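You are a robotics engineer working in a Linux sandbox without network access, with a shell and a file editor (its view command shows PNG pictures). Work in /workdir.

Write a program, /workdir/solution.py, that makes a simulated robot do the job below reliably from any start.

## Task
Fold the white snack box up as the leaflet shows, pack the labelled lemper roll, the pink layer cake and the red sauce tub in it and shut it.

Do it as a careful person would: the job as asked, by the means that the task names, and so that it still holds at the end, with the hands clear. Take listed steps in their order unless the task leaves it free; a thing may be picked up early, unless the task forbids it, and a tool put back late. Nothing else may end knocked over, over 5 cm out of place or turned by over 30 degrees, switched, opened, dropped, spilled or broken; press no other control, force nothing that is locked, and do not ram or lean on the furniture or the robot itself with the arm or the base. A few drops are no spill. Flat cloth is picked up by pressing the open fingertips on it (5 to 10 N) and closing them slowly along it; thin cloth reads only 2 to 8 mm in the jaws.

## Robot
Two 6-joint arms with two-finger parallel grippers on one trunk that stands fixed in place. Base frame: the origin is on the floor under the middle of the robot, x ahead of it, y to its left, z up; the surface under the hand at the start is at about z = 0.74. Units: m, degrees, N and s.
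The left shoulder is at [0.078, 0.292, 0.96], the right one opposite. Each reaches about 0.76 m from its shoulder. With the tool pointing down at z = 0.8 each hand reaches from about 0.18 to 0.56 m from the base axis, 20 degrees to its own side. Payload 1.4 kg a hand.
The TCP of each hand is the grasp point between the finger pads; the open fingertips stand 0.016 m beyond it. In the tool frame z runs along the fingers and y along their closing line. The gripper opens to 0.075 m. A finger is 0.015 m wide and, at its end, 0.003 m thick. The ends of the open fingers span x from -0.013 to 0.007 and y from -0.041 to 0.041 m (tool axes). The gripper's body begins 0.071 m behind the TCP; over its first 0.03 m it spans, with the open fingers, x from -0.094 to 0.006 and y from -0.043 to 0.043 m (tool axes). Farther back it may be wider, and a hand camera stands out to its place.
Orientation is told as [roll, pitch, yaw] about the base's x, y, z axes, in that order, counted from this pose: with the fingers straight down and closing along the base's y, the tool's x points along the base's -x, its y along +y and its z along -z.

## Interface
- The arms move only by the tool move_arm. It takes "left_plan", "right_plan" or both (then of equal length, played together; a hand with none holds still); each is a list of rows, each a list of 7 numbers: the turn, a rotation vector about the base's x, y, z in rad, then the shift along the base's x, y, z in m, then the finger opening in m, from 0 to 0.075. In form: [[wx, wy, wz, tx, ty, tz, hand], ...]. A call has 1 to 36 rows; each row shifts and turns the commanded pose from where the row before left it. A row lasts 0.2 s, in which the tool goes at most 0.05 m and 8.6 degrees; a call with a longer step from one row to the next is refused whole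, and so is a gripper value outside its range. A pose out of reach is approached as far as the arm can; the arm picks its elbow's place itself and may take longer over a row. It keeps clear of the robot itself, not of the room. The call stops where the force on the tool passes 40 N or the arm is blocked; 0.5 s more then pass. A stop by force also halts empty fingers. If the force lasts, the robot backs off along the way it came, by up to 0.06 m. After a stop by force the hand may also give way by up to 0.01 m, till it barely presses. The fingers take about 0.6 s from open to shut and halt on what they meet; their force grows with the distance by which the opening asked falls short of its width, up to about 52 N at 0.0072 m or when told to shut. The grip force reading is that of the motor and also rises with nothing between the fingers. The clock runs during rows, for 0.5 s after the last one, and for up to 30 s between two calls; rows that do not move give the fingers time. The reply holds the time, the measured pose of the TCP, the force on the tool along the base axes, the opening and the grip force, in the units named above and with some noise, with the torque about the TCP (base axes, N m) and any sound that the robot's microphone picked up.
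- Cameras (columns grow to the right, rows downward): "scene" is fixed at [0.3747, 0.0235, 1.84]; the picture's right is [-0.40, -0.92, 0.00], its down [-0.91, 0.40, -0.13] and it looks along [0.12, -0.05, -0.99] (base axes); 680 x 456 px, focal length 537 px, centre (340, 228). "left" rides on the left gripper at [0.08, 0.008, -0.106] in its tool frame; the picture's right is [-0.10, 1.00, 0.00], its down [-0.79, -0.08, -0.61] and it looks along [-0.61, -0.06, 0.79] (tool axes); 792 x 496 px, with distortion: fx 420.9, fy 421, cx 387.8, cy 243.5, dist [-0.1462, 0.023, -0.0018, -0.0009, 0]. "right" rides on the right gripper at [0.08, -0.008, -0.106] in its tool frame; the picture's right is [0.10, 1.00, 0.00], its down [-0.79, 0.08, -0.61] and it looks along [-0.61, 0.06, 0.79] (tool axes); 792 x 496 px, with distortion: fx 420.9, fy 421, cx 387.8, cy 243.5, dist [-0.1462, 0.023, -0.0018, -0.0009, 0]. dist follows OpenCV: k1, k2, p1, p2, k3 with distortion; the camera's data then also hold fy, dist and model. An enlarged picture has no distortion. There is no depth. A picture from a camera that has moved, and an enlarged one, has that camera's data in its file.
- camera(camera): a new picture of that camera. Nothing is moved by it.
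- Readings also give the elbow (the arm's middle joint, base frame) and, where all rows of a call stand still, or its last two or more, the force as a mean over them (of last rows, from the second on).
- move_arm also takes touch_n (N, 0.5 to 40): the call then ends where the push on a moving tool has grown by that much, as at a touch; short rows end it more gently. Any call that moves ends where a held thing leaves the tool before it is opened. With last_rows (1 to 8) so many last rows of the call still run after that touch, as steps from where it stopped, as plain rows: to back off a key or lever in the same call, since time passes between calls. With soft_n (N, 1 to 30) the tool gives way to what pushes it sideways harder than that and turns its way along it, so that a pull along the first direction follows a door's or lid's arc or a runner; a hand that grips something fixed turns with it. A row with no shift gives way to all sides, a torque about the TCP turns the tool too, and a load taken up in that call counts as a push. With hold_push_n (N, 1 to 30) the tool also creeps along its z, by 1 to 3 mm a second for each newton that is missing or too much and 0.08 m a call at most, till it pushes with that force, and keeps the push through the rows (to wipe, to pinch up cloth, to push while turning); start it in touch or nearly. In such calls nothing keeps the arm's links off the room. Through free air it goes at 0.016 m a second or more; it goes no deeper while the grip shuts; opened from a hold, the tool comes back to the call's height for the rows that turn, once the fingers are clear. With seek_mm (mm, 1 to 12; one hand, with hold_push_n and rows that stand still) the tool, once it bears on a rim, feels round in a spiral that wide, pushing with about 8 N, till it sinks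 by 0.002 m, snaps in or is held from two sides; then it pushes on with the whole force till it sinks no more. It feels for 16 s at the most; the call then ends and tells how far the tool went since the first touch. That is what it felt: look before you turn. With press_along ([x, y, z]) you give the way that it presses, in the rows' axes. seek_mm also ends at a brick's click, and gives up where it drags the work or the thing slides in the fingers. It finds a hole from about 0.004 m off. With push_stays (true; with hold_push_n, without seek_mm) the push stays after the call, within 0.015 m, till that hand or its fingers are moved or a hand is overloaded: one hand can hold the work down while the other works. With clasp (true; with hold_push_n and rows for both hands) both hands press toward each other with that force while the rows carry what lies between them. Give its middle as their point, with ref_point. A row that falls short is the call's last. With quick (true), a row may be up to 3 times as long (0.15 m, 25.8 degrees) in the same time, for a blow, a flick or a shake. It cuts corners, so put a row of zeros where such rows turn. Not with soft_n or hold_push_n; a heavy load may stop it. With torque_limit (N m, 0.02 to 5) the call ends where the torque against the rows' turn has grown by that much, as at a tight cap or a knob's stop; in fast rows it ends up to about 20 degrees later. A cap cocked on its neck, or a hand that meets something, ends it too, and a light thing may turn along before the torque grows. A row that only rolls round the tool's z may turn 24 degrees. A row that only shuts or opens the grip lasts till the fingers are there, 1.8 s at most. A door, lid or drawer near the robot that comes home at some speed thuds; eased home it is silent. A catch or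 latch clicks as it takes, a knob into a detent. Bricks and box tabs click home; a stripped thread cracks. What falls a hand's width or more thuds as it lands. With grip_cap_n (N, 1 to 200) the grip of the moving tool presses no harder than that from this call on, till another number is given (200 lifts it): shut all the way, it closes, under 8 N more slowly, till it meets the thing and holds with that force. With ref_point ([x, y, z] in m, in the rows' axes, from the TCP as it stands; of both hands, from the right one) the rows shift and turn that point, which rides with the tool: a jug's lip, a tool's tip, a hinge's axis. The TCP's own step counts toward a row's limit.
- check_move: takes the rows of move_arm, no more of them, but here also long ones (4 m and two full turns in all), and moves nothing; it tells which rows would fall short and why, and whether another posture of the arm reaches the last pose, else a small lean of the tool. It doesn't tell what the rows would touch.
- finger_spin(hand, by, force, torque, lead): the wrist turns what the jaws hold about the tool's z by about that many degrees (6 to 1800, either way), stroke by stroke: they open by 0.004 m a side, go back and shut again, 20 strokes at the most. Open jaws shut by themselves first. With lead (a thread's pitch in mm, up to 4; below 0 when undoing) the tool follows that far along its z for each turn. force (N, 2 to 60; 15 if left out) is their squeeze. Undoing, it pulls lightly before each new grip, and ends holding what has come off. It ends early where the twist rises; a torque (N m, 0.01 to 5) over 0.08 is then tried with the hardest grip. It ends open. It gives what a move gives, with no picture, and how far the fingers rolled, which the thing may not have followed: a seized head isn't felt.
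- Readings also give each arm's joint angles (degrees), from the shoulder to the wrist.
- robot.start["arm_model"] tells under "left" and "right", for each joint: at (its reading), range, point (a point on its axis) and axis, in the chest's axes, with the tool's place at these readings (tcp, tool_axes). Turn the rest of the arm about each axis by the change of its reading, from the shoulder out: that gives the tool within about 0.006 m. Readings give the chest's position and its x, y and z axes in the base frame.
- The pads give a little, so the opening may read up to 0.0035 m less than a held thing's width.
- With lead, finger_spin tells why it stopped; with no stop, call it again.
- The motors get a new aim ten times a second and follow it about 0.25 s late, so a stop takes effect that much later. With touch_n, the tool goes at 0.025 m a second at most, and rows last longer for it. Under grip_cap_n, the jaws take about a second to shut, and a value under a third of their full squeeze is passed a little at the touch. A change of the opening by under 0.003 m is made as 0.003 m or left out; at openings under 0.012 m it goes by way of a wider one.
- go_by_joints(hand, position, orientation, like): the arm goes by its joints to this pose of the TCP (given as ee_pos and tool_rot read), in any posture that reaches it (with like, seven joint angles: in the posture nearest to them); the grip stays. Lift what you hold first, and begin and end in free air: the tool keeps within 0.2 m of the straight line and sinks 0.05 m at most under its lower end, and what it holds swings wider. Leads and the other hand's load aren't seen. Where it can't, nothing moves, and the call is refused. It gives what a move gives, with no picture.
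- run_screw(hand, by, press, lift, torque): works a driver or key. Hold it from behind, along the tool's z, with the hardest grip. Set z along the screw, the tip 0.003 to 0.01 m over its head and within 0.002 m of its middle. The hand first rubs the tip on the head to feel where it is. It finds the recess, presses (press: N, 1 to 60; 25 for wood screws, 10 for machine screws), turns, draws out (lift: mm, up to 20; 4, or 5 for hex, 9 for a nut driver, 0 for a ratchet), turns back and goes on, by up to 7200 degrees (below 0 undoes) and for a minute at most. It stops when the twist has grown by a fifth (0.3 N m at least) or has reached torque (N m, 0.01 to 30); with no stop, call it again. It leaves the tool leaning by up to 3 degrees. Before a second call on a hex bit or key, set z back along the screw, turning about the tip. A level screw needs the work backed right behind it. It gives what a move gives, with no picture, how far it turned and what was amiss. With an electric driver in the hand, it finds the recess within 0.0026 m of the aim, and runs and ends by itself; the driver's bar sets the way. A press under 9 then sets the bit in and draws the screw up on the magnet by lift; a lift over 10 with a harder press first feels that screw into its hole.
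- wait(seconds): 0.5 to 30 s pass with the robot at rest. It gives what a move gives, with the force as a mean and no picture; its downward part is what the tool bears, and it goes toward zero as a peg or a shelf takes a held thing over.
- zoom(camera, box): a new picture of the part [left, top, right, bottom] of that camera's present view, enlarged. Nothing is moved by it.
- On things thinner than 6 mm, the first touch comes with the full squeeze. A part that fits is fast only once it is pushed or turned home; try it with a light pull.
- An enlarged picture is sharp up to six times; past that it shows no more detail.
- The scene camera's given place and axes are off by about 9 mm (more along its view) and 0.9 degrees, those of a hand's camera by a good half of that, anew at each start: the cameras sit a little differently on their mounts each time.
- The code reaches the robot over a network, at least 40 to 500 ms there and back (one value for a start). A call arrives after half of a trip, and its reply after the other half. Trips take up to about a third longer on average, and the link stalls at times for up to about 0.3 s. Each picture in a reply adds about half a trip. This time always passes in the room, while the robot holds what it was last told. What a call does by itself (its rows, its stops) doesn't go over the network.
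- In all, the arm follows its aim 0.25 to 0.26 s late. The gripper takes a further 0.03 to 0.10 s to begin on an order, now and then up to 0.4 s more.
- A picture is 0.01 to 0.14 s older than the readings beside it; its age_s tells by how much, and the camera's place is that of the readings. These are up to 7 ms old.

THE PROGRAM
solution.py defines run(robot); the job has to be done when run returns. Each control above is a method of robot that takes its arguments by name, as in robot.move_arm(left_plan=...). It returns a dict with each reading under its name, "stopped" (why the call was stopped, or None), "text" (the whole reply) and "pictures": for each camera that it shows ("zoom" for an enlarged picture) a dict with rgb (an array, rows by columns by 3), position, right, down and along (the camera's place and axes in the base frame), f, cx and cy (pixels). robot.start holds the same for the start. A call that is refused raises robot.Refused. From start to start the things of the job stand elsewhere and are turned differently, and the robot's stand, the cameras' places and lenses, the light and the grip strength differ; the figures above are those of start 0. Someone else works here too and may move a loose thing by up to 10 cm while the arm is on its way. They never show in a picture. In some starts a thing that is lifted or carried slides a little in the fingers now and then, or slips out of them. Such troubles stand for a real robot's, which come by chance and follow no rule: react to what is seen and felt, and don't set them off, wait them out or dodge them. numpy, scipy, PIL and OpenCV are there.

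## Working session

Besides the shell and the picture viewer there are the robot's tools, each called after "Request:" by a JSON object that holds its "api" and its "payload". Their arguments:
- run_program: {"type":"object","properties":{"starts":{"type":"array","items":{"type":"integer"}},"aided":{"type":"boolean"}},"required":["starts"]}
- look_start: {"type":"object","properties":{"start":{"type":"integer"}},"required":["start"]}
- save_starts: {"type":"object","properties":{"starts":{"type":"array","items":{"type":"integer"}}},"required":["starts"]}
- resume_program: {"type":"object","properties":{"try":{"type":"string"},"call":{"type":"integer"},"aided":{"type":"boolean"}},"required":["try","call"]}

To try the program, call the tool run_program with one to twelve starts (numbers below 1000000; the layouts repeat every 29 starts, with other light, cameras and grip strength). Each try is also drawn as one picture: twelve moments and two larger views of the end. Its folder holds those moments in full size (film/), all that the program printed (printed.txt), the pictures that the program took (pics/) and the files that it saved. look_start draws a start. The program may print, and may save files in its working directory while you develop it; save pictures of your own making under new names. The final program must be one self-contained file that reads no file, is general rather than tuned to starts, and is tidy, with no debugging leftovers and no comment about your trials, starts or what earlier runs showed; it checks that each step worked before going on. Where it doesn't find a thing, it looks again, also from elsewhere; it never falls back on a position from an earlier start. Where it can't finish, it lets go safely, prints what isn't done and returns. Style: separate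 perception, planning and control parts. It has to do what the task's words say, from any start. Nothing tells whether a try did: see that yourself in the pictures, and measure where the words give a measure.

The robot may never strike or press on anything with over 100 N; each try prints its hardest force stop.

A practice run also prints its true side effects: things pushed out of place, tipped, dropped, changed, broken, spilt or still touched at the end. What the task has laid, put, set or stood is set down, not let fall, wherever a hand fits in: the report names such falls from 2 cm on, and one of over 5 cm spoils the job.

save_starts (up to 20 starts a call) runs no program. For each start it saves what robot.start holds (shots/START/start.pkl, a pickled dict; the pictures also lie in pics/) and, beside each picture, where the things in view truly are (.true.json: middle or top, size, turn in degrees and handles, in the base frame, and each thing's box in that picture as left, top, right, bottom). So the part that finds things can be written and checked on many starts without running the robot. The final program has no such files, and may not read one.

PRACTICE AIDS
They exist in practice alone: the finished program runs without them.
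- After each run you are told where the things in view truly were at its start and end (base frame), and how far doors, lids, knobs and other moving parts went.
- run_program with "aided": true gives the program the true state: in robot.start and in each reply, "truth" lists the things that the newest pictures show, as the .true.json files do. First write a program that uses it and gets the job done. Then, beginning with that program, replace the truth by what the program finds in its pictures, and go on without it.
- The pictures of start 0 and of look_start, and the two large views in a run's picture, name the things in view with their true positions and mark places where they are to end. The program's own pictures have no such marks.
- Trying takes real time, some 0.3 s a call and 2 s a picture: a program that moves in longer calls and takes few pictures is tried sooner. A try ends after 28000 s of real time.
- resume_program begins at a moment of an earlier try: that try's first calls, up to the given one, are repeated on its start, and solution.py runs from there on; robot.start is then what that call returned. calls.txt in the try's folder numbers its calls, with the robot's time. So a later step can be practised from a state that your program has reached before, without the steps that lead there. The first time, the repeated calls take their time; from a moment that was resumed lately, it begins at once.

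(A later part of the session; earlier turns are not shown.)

```bash
cd /workdir; sed -n 1,400p src/d_plan.py
```

```text
# ----------------------------------------------------------------------------
# Planning: poses, reach and clearance
# ----------------------------------------------------------------------------
class Setback(Exception):
    """A step that didn't go as planned; it may be tried again."""


OPEN = 0.075
HAND_AT = {-1: 'left', 1: 'right'}
TIP = vec(-1.5, 0, 16) * MM
PLATE = vec(12, 0, -66) * MM


class Aim:
    """A pose for a hand: the tool point `offset` lies at `point` and pushes with `force` and `moment`."""

    def __init__(self, point, axes, opening, offset=TIP, force=0 * Z, moment=0 * Z):
        self.point, self.axes, self.opening = point, axes, opening
        self.offset, self.force, self.moment = offset, force, moment

    def but(self, **changes):
        return Aim(**{**vars(self), **changes})

    def shifted(self, shift):
        return self.but(point=self.point + shift)

    def turned(self, centre, axis, degrees):
        R = turn(axis, degrees)
        return self.but(point=centre + R @ (self.point - centre), axes=R @ self.axes)

    def relaxed(self):
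        return self.but(force=0 * Z, moment=0 * Z)

    def withdrawn(self, distance):
        return self.relaxed().shifted(-distance * self.axes[:, 2])

    def towards(self, other, share):
        mixed = {k: v + share * (vars(other)[k] - v) for k, v in vars(self).items()}
        return Aim(**{**mixed, 'axes': exp_rot(share * log_rot(other.axes @ self.axes.T)) @ self.axes})

    def joints(self, hand):
        return inverse(hand, self.point - self.axes @ self.offset, self.axes)

    def torques(self, hand, q):
        return jacobian(hand, q).T @ np.r_[self.force, self.moment + np.cross(self.axes @ self.offset, self.force)]

    def command(self, hand, q):
        """The joint angles to ask for, so that the soft joints stand at q and give the force."""
        if not (self.force.any() or self.moment.any()):
            return q
        return q + self.torques(hand, q) * (1 / JOINT_STIFFNESS + JOINT_GIVE)


def aim_of(hand, q, opening):
    p, R = forward(hand, q)
    return Aim(p + R @ TIP, R, opening)


def pad(opening, side):
    """The end of one finger's pad in the tool frame; side is the sign of that finger's y."""
    return TIP + Y * side * opening / 2


def pointing(heading, lean):
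    """The direction that is `lean` degrees from straight down toward a level heading."""
    return unit(heading) * sind(lean) - Z * cosd(lean)


def reach_margin(hand, aims):
    """The least joint margin over some aims and over the commands that their forces take."""
    margins = []
    for aim in aims:
        q = aim.joints(hand)
        margins += [joint_margin(q)] + ([] if q is None else [joint_margin(aim.command(hand, q))])
    return min(margins)


def drawn_in(hand, aim):
    """An aim and its stand-ins ever nearer to the shoulder, for a pose at the end of the arm's reach."""
    return (aim.shifted(-back * outward(hand, aim.point)) for back in np.arange(0, 0.025, 0.003))


def trunk_margin(hand, q, opening):
    """How far the hand and wrist stay ahead of the space that the robot keeps for its own trunk."""
    corners = np.vstack(robot_pieces(hand, q, opening)[:-2])
    return np.min(corners[corners[:, 2] < 1.03, 0], initial=1.0) - 0.18


def feasible(hand, aims, obstacles=None, clearance=0.003):
    if reach_margin(hand, aims) < 5:
        return False
    poses = [(aim, aim.joints(hand)) for aim in aims]
    return (all(trunk_margin(hand, aim.command(hand, q), aim.opening) > 0.015 for aim, q in poses) and
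            (obstacles is None or all(room(hand, q, aim.opening, obstacles, clearance) >= clearance for aim, q in poses)))


def gap(pieces, points, beyond=0.06):
    """How near convex pieces come to points; anything farther than `beyond` counts as that far."""
    least = beyond
    for corners in pieces:
        near = points[((points > corners.min(0) - least) & (points < corners.max(0) + least)).all(1)]
        if len(near):
            planes = ConvexHull(corners).equations
            least = min(least, (near @ planes[:, :3].T + planes[:, 3]).max(1).min())
    return least


def rest_aim(hand):
    return Aim(vec(0.27, 0.40 * SIDE[hand], 0.93), TOOL_DOWN, OPEN)


def lookout_aim(hand):
    return Aim(vec(0.34, 0.15 * SIDE[hand], 0.95), tool_frame(pointing(X, 10), x=turn(Z, 20 * SIDE[hand]) @ -X), OPEN)


def room(hand, q, opening, obstacles, beyond=0.06):
    """How far an arm stays from the table and from some points."""
    pieces = robot_pieces(hand, q, opening)
    return min(gap(pieces, obstacles, beyond), np.vstack(pieces)[:, 2].min() - TABLE)


def outward(hand, point):
    return unit(level(point - SHOULDER[hand]))


def plan_travel(hand, start, goal, obstacles, wanted=0.02):
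    """The aims of a way through free air: the first one that keeps clear, else the clearest."""
    def raised(aim, height):
        options = [aim.shifted(height * Z - back * outward(hand, aim.point))
                   for back in (0, 0.04, 0.08, 0.12)]
        return [a for a in options if reach_margin(hand, [a]) > 3][:1]

    def clearance(way):
        joints = [aim.joints(hand) for aim in [start] + way]
        opening = max(start.opening, goal.opening)
        ends = [room(hand, q, opening, obstacles) for q in (joints[0], joints[-1])]
        least = wanted
        for a, b in zip(joints, joints[1:]):
            for share in np.linspace(0, 1, 2 + int(abs(b - a).max() / 0.12))[1:]:
                q = a + (b - a) * share
                allowed = [end + 0.03 * abs(q - e).max() - 0.003 for end, e in zip(ends, (joints[0], joints[-1]))]
                least = min(least, room(hand, q, opening, obstacles) + wanted - min(wanted, *allowed))
        return least

    start, goal = (next((a for a in drawn_in(hand, aim.relaxed()) if reach_margin(hand, [a]) > 0), None) for aim in (start, goal))
    if start is None or goal is None:
        raise Setback('a pose is out of reach of the %s hand' % hand)
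    ways = [[]] + [raised(start, a) * (a > 0) + middle + raised(goal, b) * (b > 0)
                   for middle in ([], [rest_aim(hand)])
                   for a, b in ((0, 0.06), (0.06, 0), (0.06, 0.06), (0, 0.14), (0.14, 0), (0.14, 0.14), (0.24, 0.24))]
    best = (-np.inf, [])
    for way in ways:
        best = max(best, (clearance(way + [goal]), way + [goal]), key=lambda pair: pair[0])
        if best[0] >= wanted:
            break
    return best[1]


def plan_survey(hand, carton):
    """Poses from which a hand's camera sees the flat blank, as unlike each other as may be."""
    s = SIDE[hand]
    middle = vec(np.clip(carton.centre[0], 0.40, 0.46), s * np.clip(s * carton.centre[1], -0.08, 0.2), TABLE)
    aims = [Aim(middle + vec(dx, dy * s, z), tool_frame(pointing(heading, lean), x=turn(Z, roll * s) @ -X), OPEN)
            for dx, dy, z, heading, lean, roll in ((-0.07, 0.04, 0.12, X, 0, 0), (-0.02, 0.10, 0.09, -s * Y, 20, -60),
                                                   (-0.02, 0.02, 0.07, X, 25, 20), (-0.04, -0.02, 0.08, -s * Y, 15, -10),
                                                   (0.0, 0.12, 0.10, -s * Y, 5, -100))]
    return [aim for aim in aims if feasible(hand, [aim])]


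# ----------------------------------------------------------------------------
# Planning: strokes that fold the card
# ----------------------------------------------------------------------------
WORK_PLACE = Carton((0.43, 0.0), 270)


class Bench:
    """The places at which the box is worked on. On side 1 the flat blank has its lid to the robot's right;
    side -1 is the mirror image. `setback` brings the unfolded box nearer to the robot."""

    def __init__(self, side, setback):
        self.side = side
        self.flat = self.place(0.45 - setback, 0.0, 180)
        self.tipped = self.place(0.47 - min(setback, 0.025), 0.15, 148).lying_on('back')
        self.level = self.place(0.44 - min(setback, 0.055), 0.03, 160)
        self.turned = self.place(0.44 - min(setback, 0.02), 0.05, 243)

    def place(self, x, y, yaw):
        return Carton((x, y * self.side), 90 + self.side * (yaw - 90))


def back_wall_hold(carton, side):
    """The open fingertips keep the back wall flat on the table."""
    heading = turn(Z, 7 * side) @ -carton.axes[:, 1]
    return Aim(carton.at(30 * side, 88, 3), tool_frame(pointing(heading, 20), x=heading), OPEN, force=-20 * Z)


def plan_raising(carton, side, squeeze):
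    """The end of one pad bears on the front wall's cut edge and raises the base by friction."""
    push, opening = carton.axes[:, 1], 0.03
    axes = tool_frame(pointing(push, 15), x=side * carton.axes[:, 0])
    aims = []
    for t in (0, 7, 14, 22, 30, 38, 46, 54, 62):
        tipped = carton.lying_on('back').bent({'back': t})
        force = vec(0, np.interp(t, (30, 60), (squeeze, squeeze - 2)), np.interp(t, (0, 14, 30, 60), (0, 2.2, 2.3, 1.9)))
        aims.append(Aim(tipped.on('front', 35 * side, -126, 0), axes, opening, front_pad(carton, axes, opening),
                        tipped.frames()['base'][0] @ force))
    return aims


def front_grip(carton, side, y=-74, opening=0.0, tilt=0.0):
    """The hand that raised the base has the front wall, beside the notch."""
    return pinch(carton, 'front', -40 * side, y, 25 * side, side, opening, tilt)


def plan_leading(side, start, end, count, press, pivot=61.5):
    """The hand on the front wall leads the box from one state to another and presses its line y = pivot on the table."""
    aims = []
    for share in np.linspace(0, 1, count + 1)[1:]:
        carton = start.towards(end, share)
        aim = front_grip(carton, side)
        aims.append(aim.but(force=-press * Z, moment=np.cross(carton.at(0, pivot) - aim.point, -press * Z)))
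    return aims


def plan_overfolding(carton, bench):
    """The base is slid aside and laid far over toward the lid, for a wall springs back by almost half."""
    start, end = bench.tipped.bent({'back': 60}), bench.tipped.bent({'back': 148})
    return plan_leading(bench.side, carton.bent({'back': 45}), start, 3, 1) + plan_leading(bench.side, start, end, 6, 5)


def plan_front_wall(bench):
    """The base comes down on the table again, and the front wall is bent past upright."""
    side, level = bench.side, bench.level.lying_on('back').bent({'back': 45})
    halfway = bench.tipped.towards(level, 0.45).bent({'back': 85})
    return (plan_leading(side, bench.tipped.bent({'back': 148}), halfway, 3, 0.5) + plan_leading(side, halfway, level, 2, 0)
            + plan_leading(side, bench.level, bench.level.bent({'front': 45}), 1, 4, 40)
            + plan_leading(side, bench.level.bent({'front': 45}), bench.level.bent({'front': 118}), 4, 3, 40))


def plan_turning(bench):
    upright = {'front': 90}
    return (plan_leading(bench.side, bench.level.bent({'front': 118}), bench.level.bent(upright), 2, 2, 0)
            + plan_leading(bench.side, bench.level.bent(upright), bench.turned.bent(upright), 6, 0.5, -61.5))


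def plan_counter(hold, aims, grip_of_table=0.15):
    """The holding hand's aims: it takes that part of the other hand's level force which the table doesn't."""
    out = []
    for aim in aims:
        size = np.linalg.norm(level(aim.force)) + 1e-9
        out.append(hold.but(force=hold.force - level(aim.force) * max(1 + grip_of_table * hold.force[2] / size, 0)))
    return out


def pinch(carton, name, x, y, slant, camera, opening=0.0, tilt=0.0):
    """Fingertips on a panel's point (x, y), pointing at its crease, slanted in its plane and tilted out of it."""
    R, panel = carton.frames()[name][0], PANELS[name]
    side = X if panel.away[1] else Y
    along = R @ turn(panel.axis, tilt) @ (-panel.away * cosd(slant) - side * sind(slant))
    return Aim(carton.on(name, x, y), tool_frame(along, x=camera * (R @ side)), opening)


def leaning(carton, side, inward, forward, roll=0.0):
    """Tool axes for a hand that comes from one side and from the front; unrolled, its camera is at the front."""
    along = carton.axes @ vec(-side * np.tan(np.radians(inward)), np.tan(np.radians(forward)), -1)
    return tool_frame(along, x=carton.axes @ vec(side * sind(roll), -cosd(roll), 0))


FINGER_RIBS = np.vstack([np.linspace(FINGER[0][i], FINGER[0][j], 38) for i, j in ((0, 4), (2, 5), (1, 6), (3, 7))]) * MM


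def touch(carton, name, x, y, axes, force, opening=0.0, offset=TIP):
    """The finger that `offset` is on, or both, lie against a panel's outer face, the tip over its point (x, y), and push."""
    R, t = carton.frames()[name]
    aim = Aim(carton.on(name, x, y, 0), axes, opening, offset, force * R[:, 2])
    ribs = np.vstack([(FINGER_RIBS + Y * opening / 2) * vec(1, s, 1) for s in (1, -1) if s * offset[1] >= 0])
    ribs = ((ribs - offset) @ axes.T + aim.point - t) @ R / MM
    hull = PANELS[name].hull.astype(np.float32)
    depth = max([0] + [z for u, v, z in ribs if cv2.pointPolygonTest(hull, (float(u), float(v)), False) >= 0])
    return aim.shifted(-depth * MM * R[:, 2])


def front_pad(carton, axes, opening):
    return pad(opening, -np.sign(axes[:, 1] @ carton.axes[:, 1]))


def with_run_out(aims, before, after, back):
    """A stroke with a way in, a second's rest at its end and a way out."""
    end = aims[-1].relaxed()
    return [aims[0].relaxed().shifted(before)] + aims + aims[-1:] * 5 + [end, end.shifted(after), end.shifted(after).withdrawn(back)]


def plan_front_ear(carton, side):
    """An ear springs back by almost half, so it is pushed round till it lies on its wall."""
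    ear, back = ('front ear', side), carton.axes[:, 1]
    aims = [touch(carton.bent({ear: t}), ear, side * 127, -89.5, leaning(carton, side, 30, 15), 3.3)
            for t in (0, 30, 60, 90, 120, 150, 174)]
    return with_run_out(aims, -0.012 * back, 0.01 * back, 0.08)


def plan_back_ear(carton, side):
    """The back wall is not held: it follows the finger forward and then backward."""
    ear, back = ('back ear', side), carton.axes[:, 1]
    stations = ((0, carton.bends['back'], 46, 28), (20, 85, 46, 30), (55, 88, 44, 34), (90, 85, 40, 40),
                (120, 78, 37, 40), (145, 70, 34, 41), (170, 62, 32, 42))
    aims = [touch(carton.bent({ear: t, 'back': wall}), ear, side * 133, 83.5, leaning(carton, side, inward, forward, -21), 2.8)
            for t, wall, inward, forward in stations]
    return with_run_out(aims, 0.008 * back, -0.01 * back, 0.08)


def plan_righting(carton, side):
    """A push from behind on the lid's wing sets the back wall upright."""
    aims = [touch(carton.bent({'back': t}), ('wing', side), side * 122, 178, leaning(carton, side, 55, 22, -20), force)
            for t, force in ((43, 0), (56, 0.4), (70, 0.7), (82, 1.0), (92, 1.5))]
    out = side * carton.axes[:, 0]
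    return [aims[0].shifted(0.05 * out)] + aims + [aims[3].relaxed()] + [aims[2].relaxed().shifted(d * out) for d in (0.02, 0.05)]


def plan_side_wall(carton, side):
    """The leading finger, hooked under the free edge, raises the outer wall and lays the inner wall over level."""
    stations = ((14, 0, 48, 8, 48, 0, 1.0, 0.8), (25, 0, 47, 10, 45, 0, 1.9, 1.2), (42, 0, 43, 15, 42, 0, 1.9, 0.6),
                (65, 0, 35, 22, 42, 0, 1.9, 0), (90, 0, 22, 28, 44, 0, 2.5, 0), (90, 30, 12, 31, 46, 0, 4.5, 0),
                (90, 60, 5, 31, 44, 0.036, 4.5, -0.5), (90, 88, 0, 31, 40, 0.072, 4.5, -1.2))
    aims, inner = [], ('inner', side)
    for outer, rim, inward, forward, reach, opening, push, drag in stations:
        bent, axes = carton.bent({('outer', side): outer, ('rim', side): rim, inner: 0}), leaning(carton, side, inward, forward)
        leading = pad(opening, -side * np.sign(axes[:, 1] @ carton.axes[:, 0]))
        aim = touch(bent, inner, side * (170 + reach), 5, axes, push, opening, leading)
        aims.append(aim.but(force=aim.force - drag * side * bent.frames()[inner][0][:, 0]))
    return aims


def plan_tuck(carton, side):
    """One finger takes the inner wall down while the other keeps the outer wall upright."""
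    inward = -side * carton.axes[:, 0]
    stations = ((84, 5, 55, 31, 0.072, 4, 1.2), (75, 12, 45, 35, 0.056, 4, 1.2), (75, 22, 34, 40, 0.052, 2.5, 1.2),
                (75, 36, 25, 44, 0.05, 1.5, 1.2), (86, 38, 25, 44, 0.028, 0.5, 1.2), (93, 38, 25, 44, 0.016, 0, 0.8))
    return [Aim(carton.at(side * x, y, z), leaning(carton, side, 0, lean), opening, force=push * inward - press * Z)
            for x, y, z, lean, opening, press, push in stations]


def side_hold(carton, side, opening, press):
    """The fingers are astride a side wall and the plate between them bears on its top."""
    return Aim(carton.at(side * 95, -29, 68), leaning(carton, side, 0, 44), opening, PLATE, -press * Z)


def box_hold(carton, side):
    """How the hand of one side keeps the box down: by the front wall, clear of the ear, or by the finished side wall."""
    if carton.bends['front ear', side] < 45:
        return pinch(carton, 'front', side * 65, -72, side * 30, side).but(force=-8 * Z)
    if carton.bends['inner', side] < 45:
        return pinch(carton, 'front', side * 52, -94, side * 37, side).but(force=-8 * Z)
    if not carton.near(WORK_PLACE, 0.03, 9):
        return pinch(carton, 'front', side * 30, -98, side * 25, side).but(force=-8 * Z)
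    return Aim(carton.at(side * 95, -12, 51), leaning(carton, side, 0, 56), 0.0, force=-10 * Z)


def carried(aim, start, end, panel):
    """The aim that goes along with a panel from one state of the carton to another."""
    (R0, t0), (R1, t1) = start.frames()[panel], end.frames()[panel]
    return aim.but(point=R1 @ R0.T @ (aim.point - t0) + t1, axes=R1 @ R0.T @ aim.axes)


def plan_squaring(carton, side):
    """The holding hand slides the box to its place and sets the front wall upright."""
    end = Carton(WORK_PLACE.centre, WORK_PLACE.yaw, {**carton.bends, 'front': 90})
    hold = box_hold(carton, side)
    aims = [carried(hold, carton, carton.towards(end, share), 'front') for share in (0.33, 0.66, 1)]
    return [aim.but(force=-0.5 * Z) for aim in aims] + aims[-1:]


def plan_bracing(hold, aims):
    """The holding hand's aims: it takes most of the other hand's level force."""
    forces = [-0.8 * level(aim.force) for aim in aims]
    return [hold.but(force=hold.force + f, moment=hold.moment + np.cross(level(aim.point - hold.point), f))
            for aim, f in zip(aims, forces)]


def plan_flap(carton, side):
    """The pinched flap is turned by a couple that leaves the lid's own crease unloaded; then the upper finger goes on."""
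    def grip(angle):
        return pinch(carton.bent({'flap': angle}), 'flap', side * 45, 288, side * 48, side)

    crease, couple = carton.on('lid', side * 45, 246), 0.28
    force = -couple / 0.1195 * carton.normal('lid')
    aims = [aim.but(force=force, moment=couple * carton.axes[:, 0] + np.cross(crease - aim.point, force))
            for aim in map(grip, (22, 40, 58, 76))]
    for t, pitch, opening, back, down in ((76, 76, 0.0, 1.3, 5.2), (80, 74, 0.012, 1.4, 5.4), (92, 70, 0.03, 1.9, 5.4),
                                          (108, 66, 0.03, 2.6, 5.2)):
        axes = grip(pitch).axes
        aims.append(Aim(carton.bent({'flap': t, 'lid': 6}).on('flap', side * 45, 288, 0), axes, opening,
                        pad(opening, np.sign(axes[2, 1])), carton.axes @ vec(0, back, -down)))
    return aims


def plan_wing(carton, side):
    """The front finger takes the wing round, low down, where that hardly bends the lid; then wing and lid are squeezed."""
    wing, axes = ('wing', side), leaning(carton, side, 52, 0, -90)
```

```bash
cd /workdir; sed -n 400,680p src/d_plan.py; cat dev/R.py; cat tools/brief.py
```

```text
    wing, axes = ('wing', side), leaning(carton, side, 52, 0, -90)
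    aims = [touch(carton.bent({wing: t}), wing, side * 124, 171, axes, 4.8, opening, front_pad(carton, axes, opening))
            for t, opening in ((0, 0.064), (30, 0.064), (60, 0.064), (90, 0.064), (115, 0.06), (138, 0.04))]
    leave = [aims[5].relaxed(), aims[4].relaxed(), aims[3].withdrawn(0.01), aims[3].withdrawn(0.06)]
    shut = Aim(carton.on('lid', side * 52, 171, 3), axes, 0.0)
    return [aims[0].relaxed().shifted(0.018 * carton.axes[:, 1])] + aims + [shut] * 10 + leave


FORK = 0.037


def plan_fork_entry(carton, side, lead):
    """The front fingertip takes the flap down, square to it, and follows the lid as that gives and comes back;
    the other comes to lie behind the lid. A forward force of `lead` makes up for the joints' friction."""
    axes, aims, rest = leaning(carton, side, 55, 0, 90), [], carton.bends['flap']
    for share, opening, ahead in ((0, 0.068, 0.5), (0.25, 0.068, 1), (0.5, 0.066, 1), (0.75, 0.06, 0.5), (1, 0.052, 0)):
        angle, push = rest + share * (114 - rest), 0.3 + 5.5 * share
        bent = carton.bent({'flap': angle, 'lid': carton.bends['lid'] + push * (46 + 119.5 * cosd(angle)) / 22 + 3 * share})
        corner = front_pad(carton, axes, opening) + 6.5 * MM * X
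        aims.append(Aim(bent.on('flap', side * 25, 291, 0), axes, opening, corner,
                        push * bent.normal('flap') - ahead * lead * carton.axes[:, 1]))
    return [aims[0].relaxed().shifted(-0.02 * carton.normal('flap'))] + aims + [lid_fork(carton, side, carton.bends['lid'] + 4)]


def lid_fork(carton, side, angle):
    """The fingertips are astride the flap's crease, and press so steeply that the table's friction holds the box."""
    bent = carton.bent({'lid': angle, 'flap': np.interp(angle, (20, 62), (127, 117))})
    axes = leaning(carton, side, np.interp(angle, (5, 60), (52, 32)), np.interp(angle, (5, 60), (0, 22)), 90)
    across = -np.sign(axes[:, 1] @ carton.axes[:, 1]) * axes[:, 1] * FORK / 2
    faces = np.array([bent.normal('lid'), bent.normal('flap'), carton.axes[:, 0]])
    touched = [bent.on('lid', 0, 246, 0) + across, bent.on('flap', 0, 246, 0) - across, carton.at(side * 25, 0)]
    middle = np.linalg.solve(faces, (faces * touched).sum(1))
    push = carton.axes @ pointing(-Y, np.interp(angle, (0, 12, 65), (0, 10, 4)))
    lever = np.cross(middle - bent.on('lid', 0, 126.5), push) @ carton.axes[:, 0]
    force = np.interp(angle - carton.bends['lid'], (0, 12), (4.0, 0.28 / max(lever, 0.05)))
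    return Aim(middle, axes, FORK, vec(5, 0, 16) * MM, force * push)


def plan_shutting(carton, side, start):
    """The front finger lets the flap go and passes over the front wall; the rear one presses the lid home."""
    aims = []
    for t, forward, opening, press in ((start + 3, 6, 0.05, 3.0), (max(start + 6, 82), 2, 0.064, 3.5), (91, 2, 0.064, 8)):
        axes = leaning(carton, side, 32, forward, 90)
        rear = (front_pad(carton, axes, opening) + 6.5 * MM * X) * vec(1, -1, 1)
        aims.append(Aim(carton.bent({'lid': t}).on('lid', side * 25, 210, 0), axes, opening, rear, -press * Z))
    return aims


def side_lookout(carton, side):
    """From here the hand's camera sees the lid from its end, against the table."""
    return Aim(carton.at(side * 170, 0, 130), leaning(carton, side, 15, 0, 90), OPEN)


# ----------------------------------------------------------------------------
# Planning: sliding the flat blank
# ----------------------------------------------------------------------------
FOLLOWS = 0.75  # the share of the fingertips' way that the blank goes along with
SLIDE_SPOTS = [(sx * x, y) for sx in (1, -1) for x, y in ((20, -95), (60, -102), (60, -35), (60, 35), (60, 95), (62, 152), (62, 218), (10, 230),
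                                                          (45, 275), (130, -35), (130, 35), (205, -30), (205, 30), (114, 195))]


def blank_insets():
    """How far each point of the flat blank lies inside its outline; the base's middle is at (320, 320)."""
    mask = np.zeros((640, 640), np.uint8)
    for panel in PANELS.values():
        cv2.fillConvexPoly(mask, (panel.hull[:, ::-1] + 320).round().astype(np.int32), 1)
    return cv2.distanceTransform(cv2.morphologyEx(mask, cv2.MORPH_CLOSE, round_kernel(2)), cv2.DIST_L2, 5)


BLANK_INSETS = blank_insets()


def stays_on_blank(point, start, led):
    """Whether a fingertip is still on the blank, which lags behind the place that it is led to."""
    places = [start.towards(led, share).local(point)[:2] for share in (FOLLOWS - 0.15, 1)]
    return all(BLANK_INSETS[tuple(np.clip(place + 320, 0, 639).astype(int))] > 10 for place in places)


def plan_slide_way(carton, goal, tabletop):
    """The places through which the blank goes to its goal, clear of what stands behind it."""
    count = int(max(abs(wrap(goal.yaw - carton.yaw)) / 8, np.linalg.norm(goal.centre - carton.centre) / 0.03)) + 1
    way = [carton.towards(goal, k / count) for k in range(1, count + 1)]
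    return [carton] + [Carton(c.centre - tabletop.overrun(c) * X, c.yaw) for c in way]


def pressing_aims(hand, way, spot):
    """Shut fingertips press on a spot of the blank and pull it along against the table's friction."""
    points, aims = [carton.at(*spot, 3) for carton in way], []
    for before, point in zip(points[:1] + points, points):
        out = outward(hand, point)
        lean = np.interp((point - SHOULDER[hand]) @ out, (0.25, 0.42, 0.62), (-12, 0, 35))
        pull = (point - before) / max(np.linalg.norm(point - before), 0.005)
        aims.append(Aim(point, tool_frame(pointing(out, lean), x=-out), 0.0, force=2.3 * pull - 6 * Z))
    return aims


def slide_stroke(hand, way, spot, tabletop):
    """The pressing aims, for as far along the way as the hand can keep to the spot."""
    aims = pressing_aims(hand, way, spot)
    good = [tabletop.inset(a.point) > 0.02 and stays_on_blank(a.point, way[0], led) and feasible(hand, [a, a.withdrawn(0.03)])
            for a, led in zip(aims, way)]
    return aims[:(good + [False]).index(False)]


def plan_slide(way, tabletop):
    """Both hands' aims for the longest stroke along the way; they must be far apart to turn the blank."""
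    options = {hand: [slide_stroke(hand, way, spot, tabletop) for spot in SLIDE_SPOTS] for hand in HANDS}
    pairs = []
    for left in options['left']:
        for right in options['right']:
            spans = [a.point - b.point for a, b in zip(left, right)]
            count = ([np.linalg.norm(span) > 0.2 and span[1] > 0.14 for span in spans] + [False]).index(False)
            if count > 1:
                pairs.append((count, min(min(span[1] for span in spans[:count]), 0.3), left[:count], right[:count]))
    for _, _, left, right in sorted(pairs, key=lambda pair: pair[:2], reverse=True):
        if all(gap(robot_pieces('left', a.joints('left'), 0), piece_points(robot_pieces('right', b.joints('right'), 0))) > 0.04
               for a, b in zip(left, right)):
            return {'left': left, 'right': right}
    return None


def plan_drag(way, tabletop):
    """One hand's aims for drawing the blank along a way without a turn, from as near to its middle as may be."""
    for spot in sorted(SLIDE_SPOTS, key=lambda spot: np.hypot(spot[0], spot[1] - 60)):
        hand, aims = max(((hand, slide_stroke(hand, way, spot, tabletop)) for hand in HANDS), key=lambda pair: len(pair[1]))
        if len(aims) > min(2, len(way) - 1):
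            return {hand: aims[:6]}
    raise Setback('no hand can get at the blank')


def swept_points(carton, bench, tabletop):
    """Where the box and the hands will come near the table while it is brought to the bench and folded."""
    walls = {'front': 90, 'back': 60}
    legs = ((bench.flat.lying_on('back').bent({'back': 45}), bench.tipped.bent({'back': 60})),
            (bench.tipped.bent({'back': 60}), bench.tipped.bent({'back': 138})),
            (bench.level.bent(walls), bench.turned.bent(walls)), (bench.turned.bent(walls), WORK_PLACE.bent(walls)))
    states = plan_slide_way(carton, bench.flat, tabletop) + [a.towards(b, t) for a, b in legs for t in np.linspace(0, 1, 7)]
    points = [carton_points(state) for state in states]
    for side, hand in HAND_AT.items():
        under = plan_side_wall(WORK_PLACE.bent(walls), side)[0]
        for aim in plan_back_ear(WORK_PLACE.bent(walls), side)[:3] + [under, under.shifted(-0.035 * side * Y)]:
            points.append(piece_points(robot_pieces(hand, aim.joints(hand), aim.opening)[:8]))
    points = np.vstack(points)
    return points[points[:, 2] < TABLE + 0.042]


# ----------------------------------------------------------------------------
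# Planning: moving the snacks
# ----------------------------------------------------------------------------
GRASP = vec(-2, 0, 8) * MM
HOVER = 0.065
# Ways into the box that leave room for the hand: x, y, the hand's heading from the box's y, its lean and its tilt.
SLOTS = {'lemper roll': ((-50, 3, 4, 27, 6), (-48, 4, 10, 28, 0)),
         'layer cake': ((-1, 4, 8, 30, 0), (-1, 8, 8, 35, 0)),
         'sauce tub': ((49, 6, -19, 31, -3), (48, 4, 100, 7, -13))}


class Grip:
    """How a hand has a snack: its heading from the snack's length, its lean that way, its tilt across it,
    and how far it stays short of the snack's middle."""

    def __init__(self, hand, heading, lean, tilt=0.0, short=0.0):
        self.hand, self.heading, self.lean, self.tilt, self.short = hand, heading, lean, tilt, short

    def width(self, snack):
        return snack.size[int(not snack.round and abs(sind(self.heading)) > 0.75)]

    def aim(self, snack, spare):
        """The aim on a snack, with the fingers `spare` wider than it."""
        ahead = turn(Z, snack.yaw + self.heading) @ Y
        axes = turn(ahead, self.tilt) @ tool_frame(pointing(ahead, self.lean), x=-ahead)
        height = 0.0165 + 0.03 * abs(sind(self.tilt))
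        return Aim(snack.foot + height * Z - self.short * ahead, axes, float(np.clip(self.width(snack) + spare, 0, OPEN)), GRASP)

    def approach(self, snack):
        aim = self.aim(snack, 0.036)
        return [aim.withdrawn(d) for d in (HOVER, HOVER / 2, 0)]

    def carry(self, stations):
        """Aims through places of the snack; the wrist turns the way that its range allows."""
        def roll(snack):
            return wrap(snack.yaw + self.heading + 90 - bearing(snack.foot - SHOULDER[self.hand]))

        aims = []
        for a, b in zip(stations, stations[1:]):
            count = 1 + int(max(np.linalg.norm(b.foot - a.foot) / 0.045, abs(roll(b) - roll(a)) / 25))
            for share in np.linspace(0, 1, count + 1)[1:]:
                foot = a.foot + share * (b.foot - a.foot)
                yaw = roll(a) + share * (roll(b) - roll(a)) + bearing(foot - SHOULDER[self.hand]) - 90 - self.heading
                aims.append((a.at(foot, yaw), self.aim(a.at(foot, yaw), -OPEN)))
        return aims

    def can_carry(self, stations, obstacles):
        carried = self.carry(stations)
        return (feasible(self.hand, [aim for _, aim in carried], obstacles, 0.001) and
                all(gap([snack.placed(snack.body)], obstacles, 0.004) >= 0.004 for snack, _ in carried[:-1]))


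def lifted(snack, height):
    return snack.at(vec(*snack.foot[:2], TABLE + height), snack.yaw)


def hands_for(snack):
    return sorted(HANDS, key=lambda hand: np.linalg.norm(snack.foot - SHOULDER[hand]))


def packing_grips(snack, obstacles):
    """The grips on a snack that will also fit into the box, each with its slot."""
    for hand in hands_for(snack):
        for slot in SLOTS[snack.name]:
            handy = bearing(outward(hand, snack.foot)) - 90 - snack.yaw
            for heading in ([handy + d for d in (0, 30, -30, 60, -60, 90, -90)] if snack.round else (0, 180)):
                grip = Grip(hand, heading, *slot[3:])
                if feasible(hand, grip.approach(snack), obstacles):
                    yield grip, slot[:3]


def plan_packing(snack, carton, obstacles, skip=0):
    """A grip and the snack's stations: low to the box, up, over its wall and down into the snack's slot."""
    for grip, (x, y, heading) in islice(packing_grips(snack, obstacles), skip, None):
        yaw = carton.yaw + heading - grip.heading
        over, within, slot = (snack.at(carton.at(x, y - back, z), yaw) for back, z in ((20, 0), (8, 40), (0, 3)))
        asides = (snack.at(carton.at(-165 * SIDE[grip.hand], -25), yaw), snack)
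        for high, aside, low in product((0.1, 0.082), asides, (0.015, 0.048)):
            stations = [snack, lifted(snack, low), lifted(aside, low), lifted(aside, high), lifted(over, high), within, slot]
            if grip.can_carry(stations, obstacles):
                return grip, stations
    return None


def any_grips(snack, obstacles):
    """All grips that reach a snack, the squarest first."""
    headings = ([(h, 0) for h in range(0, 360, 30)] if snack.round else
                [(h + d, abs(d) / 15 + 3 * (h % 180 > 0)) for h in (0, 90, 180, 270) for d in (0, 15, -15, 30, -30)])
    postures = [(lean, tilt, 0) for lean in (-30, -15, 0, 15, 28, 38, 46) for tilt in (0, 12, -12)] + [(49, 0, s) for s in (0, 0.5, 0.85)]
    grips = [(cost + abs(tilt) / 15 + abs(lean - 15) / 25 + 5 * share + rank,
              Grip(hand, heading, lean, tilt, share * snack.size[int(abs(sind(heading)) < 0.75)] / 2))
             for rank, hand in enumerate(hands_for(snack)) for heading, cost in headings for lean, tilt, share in postures]
    return (grip for _, grip in sorted(grips, key=lambda pair: pair[0]) if feasible(grip.hand, grip.approach(snack), obstacles))


def crowding(feet, swept, others):
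    """How far places fall short of leaving room for the work and for fingers between the snacks."""
    short = np.maximum(0.05 - cKDTree(swept[:, :2]).query(feet[..., :2])[0], 0)
    return short + sum(np.maximum(0.095 - np.linalg.norm(feet - other.foot, axis=-1), 0) for other in others)


def lowest_way(grip, snack, parked, obstacles):
    """Stations from one place to another: just off the bare table, but well above anything that lies on it."""
    for height, clearance in ((0.012, 0.02), (0.03, 0.02), (0.045, 0.004)):
        stations = [snack, lifted(snack, height), lifted(parked, height), parked]
        passage = np.vstack([station.placed(station.body) for station in stations[1:3]])
        if gap([passage], obstacles) >= clearance and grip.can_carry(stations, obstacles):
            return stations
    return None


def plan_parking(snack, others, swept, tabletop, obstacles, skip=0):
    """A grip and the stations that bring a snack to a free place, turned so that it can be packed from there."""
    feet = MAP_POINTS[::4, ::4].reshape(-1, 3)
    known = tabletop.bare[tabletop.cells(feet)] | (np.linalg.norm(feet - snack.foot, axis=1) < 0.06)
    feet = feet[known & (tabletop.inset(feet) > 0.04) & (cKDTree(obstacles).query(feet)[0] > 0.045)]
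    grips = list(islice(any_grips(snack, obstacles), 12 + 2 * skip))
    for grip in grips[2 * skip:] + grips[:2 * skip]:
        out = np.linalg.norm(level(feet - SHOULDER[grip.hand]), axis=1)
        cost = (20 * crowding(feet, swept, others) + 0.3 * np.linalg.norm(feet - snack.foot, axis=1) + 2 * np.maximum(abs(out - 0.42) - 0.12, 0)
                + 3 * np.maximum(0.07 - tabletop.inset(feet), 0) + 99 * (out > 0.61))
        for foot in feet[np.argsort(cost)[:40]]:
            for twist in (0, 30, -30, 60, -60):
                yaw = bearing(foot - SHOULDER[grip.hand]) + twist * SIDE[grip.hand] - 90
                for parked in (snack.at(foot, yaw + flip) for flip in ([-grip.heading] if snack.round else (0, 180))):
                    if feasible(grip.hand, grip.approach(parked), obstacles) and next(packing_grips(parked, obstacles), None):
                        stations = lowest_way(grip, snack, parked, obstacles)
                        if stations:
                            return grip, stations
    return None
"""step runner with logging for the whole pipeline"""
import pickle,sys,time,os,traceback,contextlib,glob
from H import *
SN={'lemper roll':'labelled lemper roll','layer cake':'pink layer cake','sauce tub':'red sauce tub'}
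class Run:
    def __init__(s,robot,mark=None):
        if mark:
            m=pickle.load(open('/workdir/runs/'+mark+'.pkl','rb')); s.spy=Spy(robot,m['n'],m['start'],m['true'],m['box']); s.spy.things=m['things']; s.J=m['J']
            s.J.arms.robot=s.J.eyes.robot=s.spy
        else:
            s.spy=Spy(robot); s.J=Job(s.spy)
        s.A,s.E,s.I=s.J.arms,s.J.estimate,s.J.eyes; s.last=dict(s.spy.true); s.k=0; s.said={}; s.hook()
    def hook(s):
        s.J.note=s.note
        def refine(view,*a,**k):
            f=Eyes.refine(s.I,view,*a,**k); s.k+=1
            g=f or s.E.fit_carton(view,s.E.robot_cover(view),s.E.x,a[0] if a else NEAR_SEARCH)
            print('[%d%s %s%s]'%(s.k,view.camera[0],g and '%.2f w%d'%(g.score,g.weight.sum()),'' if f else ' REJECTED'),end=''); Image.fromarray(draw_fit(view,g,s.E.robot_cover(view))).save('fit%02d.jpg'%s.k); return f
        s.I.refine=refine
    def mark(s,name):
        J=s.J; J.arms.robot=J.eyes.robot=None; del J.note,s.I.refine
        pickle.dump(dict(n=s.spy.n,start=s.spy.start,true=s.spy.true,box=s.spy.box,things=s.spy.things,J=J),open('%s.pkl'%name,'wb'))
        J.arms.robot=J.eyes.robot=s.spy; s.hook(); print('MARK',name,'call',s.spy.n,'t=%.0f'%getattr(s.spy,'time',0))
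    def note(s,text):
        C=s.E.carton()
        if text.startswith('setback'): print('!!',' < '.join('%s:%d'%(x.name,x.lineno) for x in traceback.extract_tb(sys.exc_info()[2])[:0:-1]))
        if text.startswith('measured'):
            k=eval(text[9:text.rindex(' ')]) if '(' in text else text.split()[1]; v=text.split()[-1]; text='measured %s %s true %s'%(tag(k),v[:4],s.spy.angles(k))
        if not text.startswith(('snacks','seen','gripped','set down','trouble')): Lab.note(s,text)
        else:
            print('#%d %s'%(s.spy.n,text),end='')
            for n,k in {**s.J.loose,**s.J.packed}.items():
                t=s.spy.things.get(SN[n]); key=(tuple(k.foot),t and tuple(t['centre'])); same=s.said.get(n)==key; s.said[n]=key
                if t and not same: print(' %s at %s err(%.0f,%.0f,%.0f) z%.0f tilt%s'%(n[-4:],(np.array(t['centre'][:2])*1e3).round().astype(int),*((k.foot-t['centre'])[:2]*1e3),0 if k.round else wrap(k.yaw-t['yaw'],180),(t['centre'][2]-TABLE-k.size[2]/2)*1e3,t.get('tilt')),end='')
            print(' open',[round(s.A.opening(h)*1e3,1) for h in HANDS])
        if text=='looked':
            bad=['%s %.0f/%.0f'%(tag(k),C.bends[k],v) for k,v in s.spy.true.items() if abs(C.bends[k]-v)>5 and k in s.spy.seen]
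            if bad: print('      est/true',', '.join(bad))
def main(robot,last=99,mark=None):
    """mark='075/13': go on after step 13 of run 075 at this start"""
    with open('log.txt','w',buffering=1) as f, contextlib.redirect_stdout(f):
        R=Run(robot,mark and mark.replace('/','_start%s/'%os.getcwd().split('start')[-1])); first=int(mark.split('/')[1])+1 if mark else 0; res='ok'
        for i,(name,step) in list(enumerate(job_steps(R.J)))[first:last+1]:
            print('==',i,name)
            try: R.J.persist(step); R.mark(i)
            except Exception as e:
                print('!!',' < '.join('%s:%d'%(x.name,x.lineno) for x in traceback.extract_tb(e.__traceback__)[:1:-1]),repr(e)); res='FAILED in %d %s at call %d: %r'%(i,name,R.spy.n,e); R.I.view('scene'); R.note('failed'); break
            if i==0: T=R.J.tabletop; print('side',R.J.bench.side); m=np.dstack([T.bare*90+(T.extent>0)*60,(T.extent>0)*100,T.covered*80]).astype(np.uint8); m[T.cells(T.fixtures)]=255; Image.fromarray(m[::-1,::-1]).save('map.png')
        R.I.view('scene'); print('END',res,'|',R.spy.angles())
    print(res,'| setbacks',open('log.txt').read().count('setback:'),'|',R.spy.angles(*[k for k in ('lid','flap') if k in R.spy.true]))
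"""brief.py RUN: setbacks, notes and results of a batch"""
import sys,glob,re
for f in sorted(glob.glob('/workdir/runs/%s_*/log.txt'%sys.argv[1])):
    print('=====',f.split('/')[-2]); step=''
    for l in open(f):
        l=re.sub(r'\[\d+[slr] [\d.]+ w\d+\]','',l.rstrip())
        if l.startswith('=='): step=l[3:5]
        if 'NOTE' in l and re.search(r'heard: (click|thud)(, click)*\.?$|left the tool|arrived',l) and 'thud' not in l: continue
        if re.search(r'!!|setback|NOTE|END|trouble'+''.join('|'+a for a in sys.argv[2:]),l): print(step,l[:230])
```

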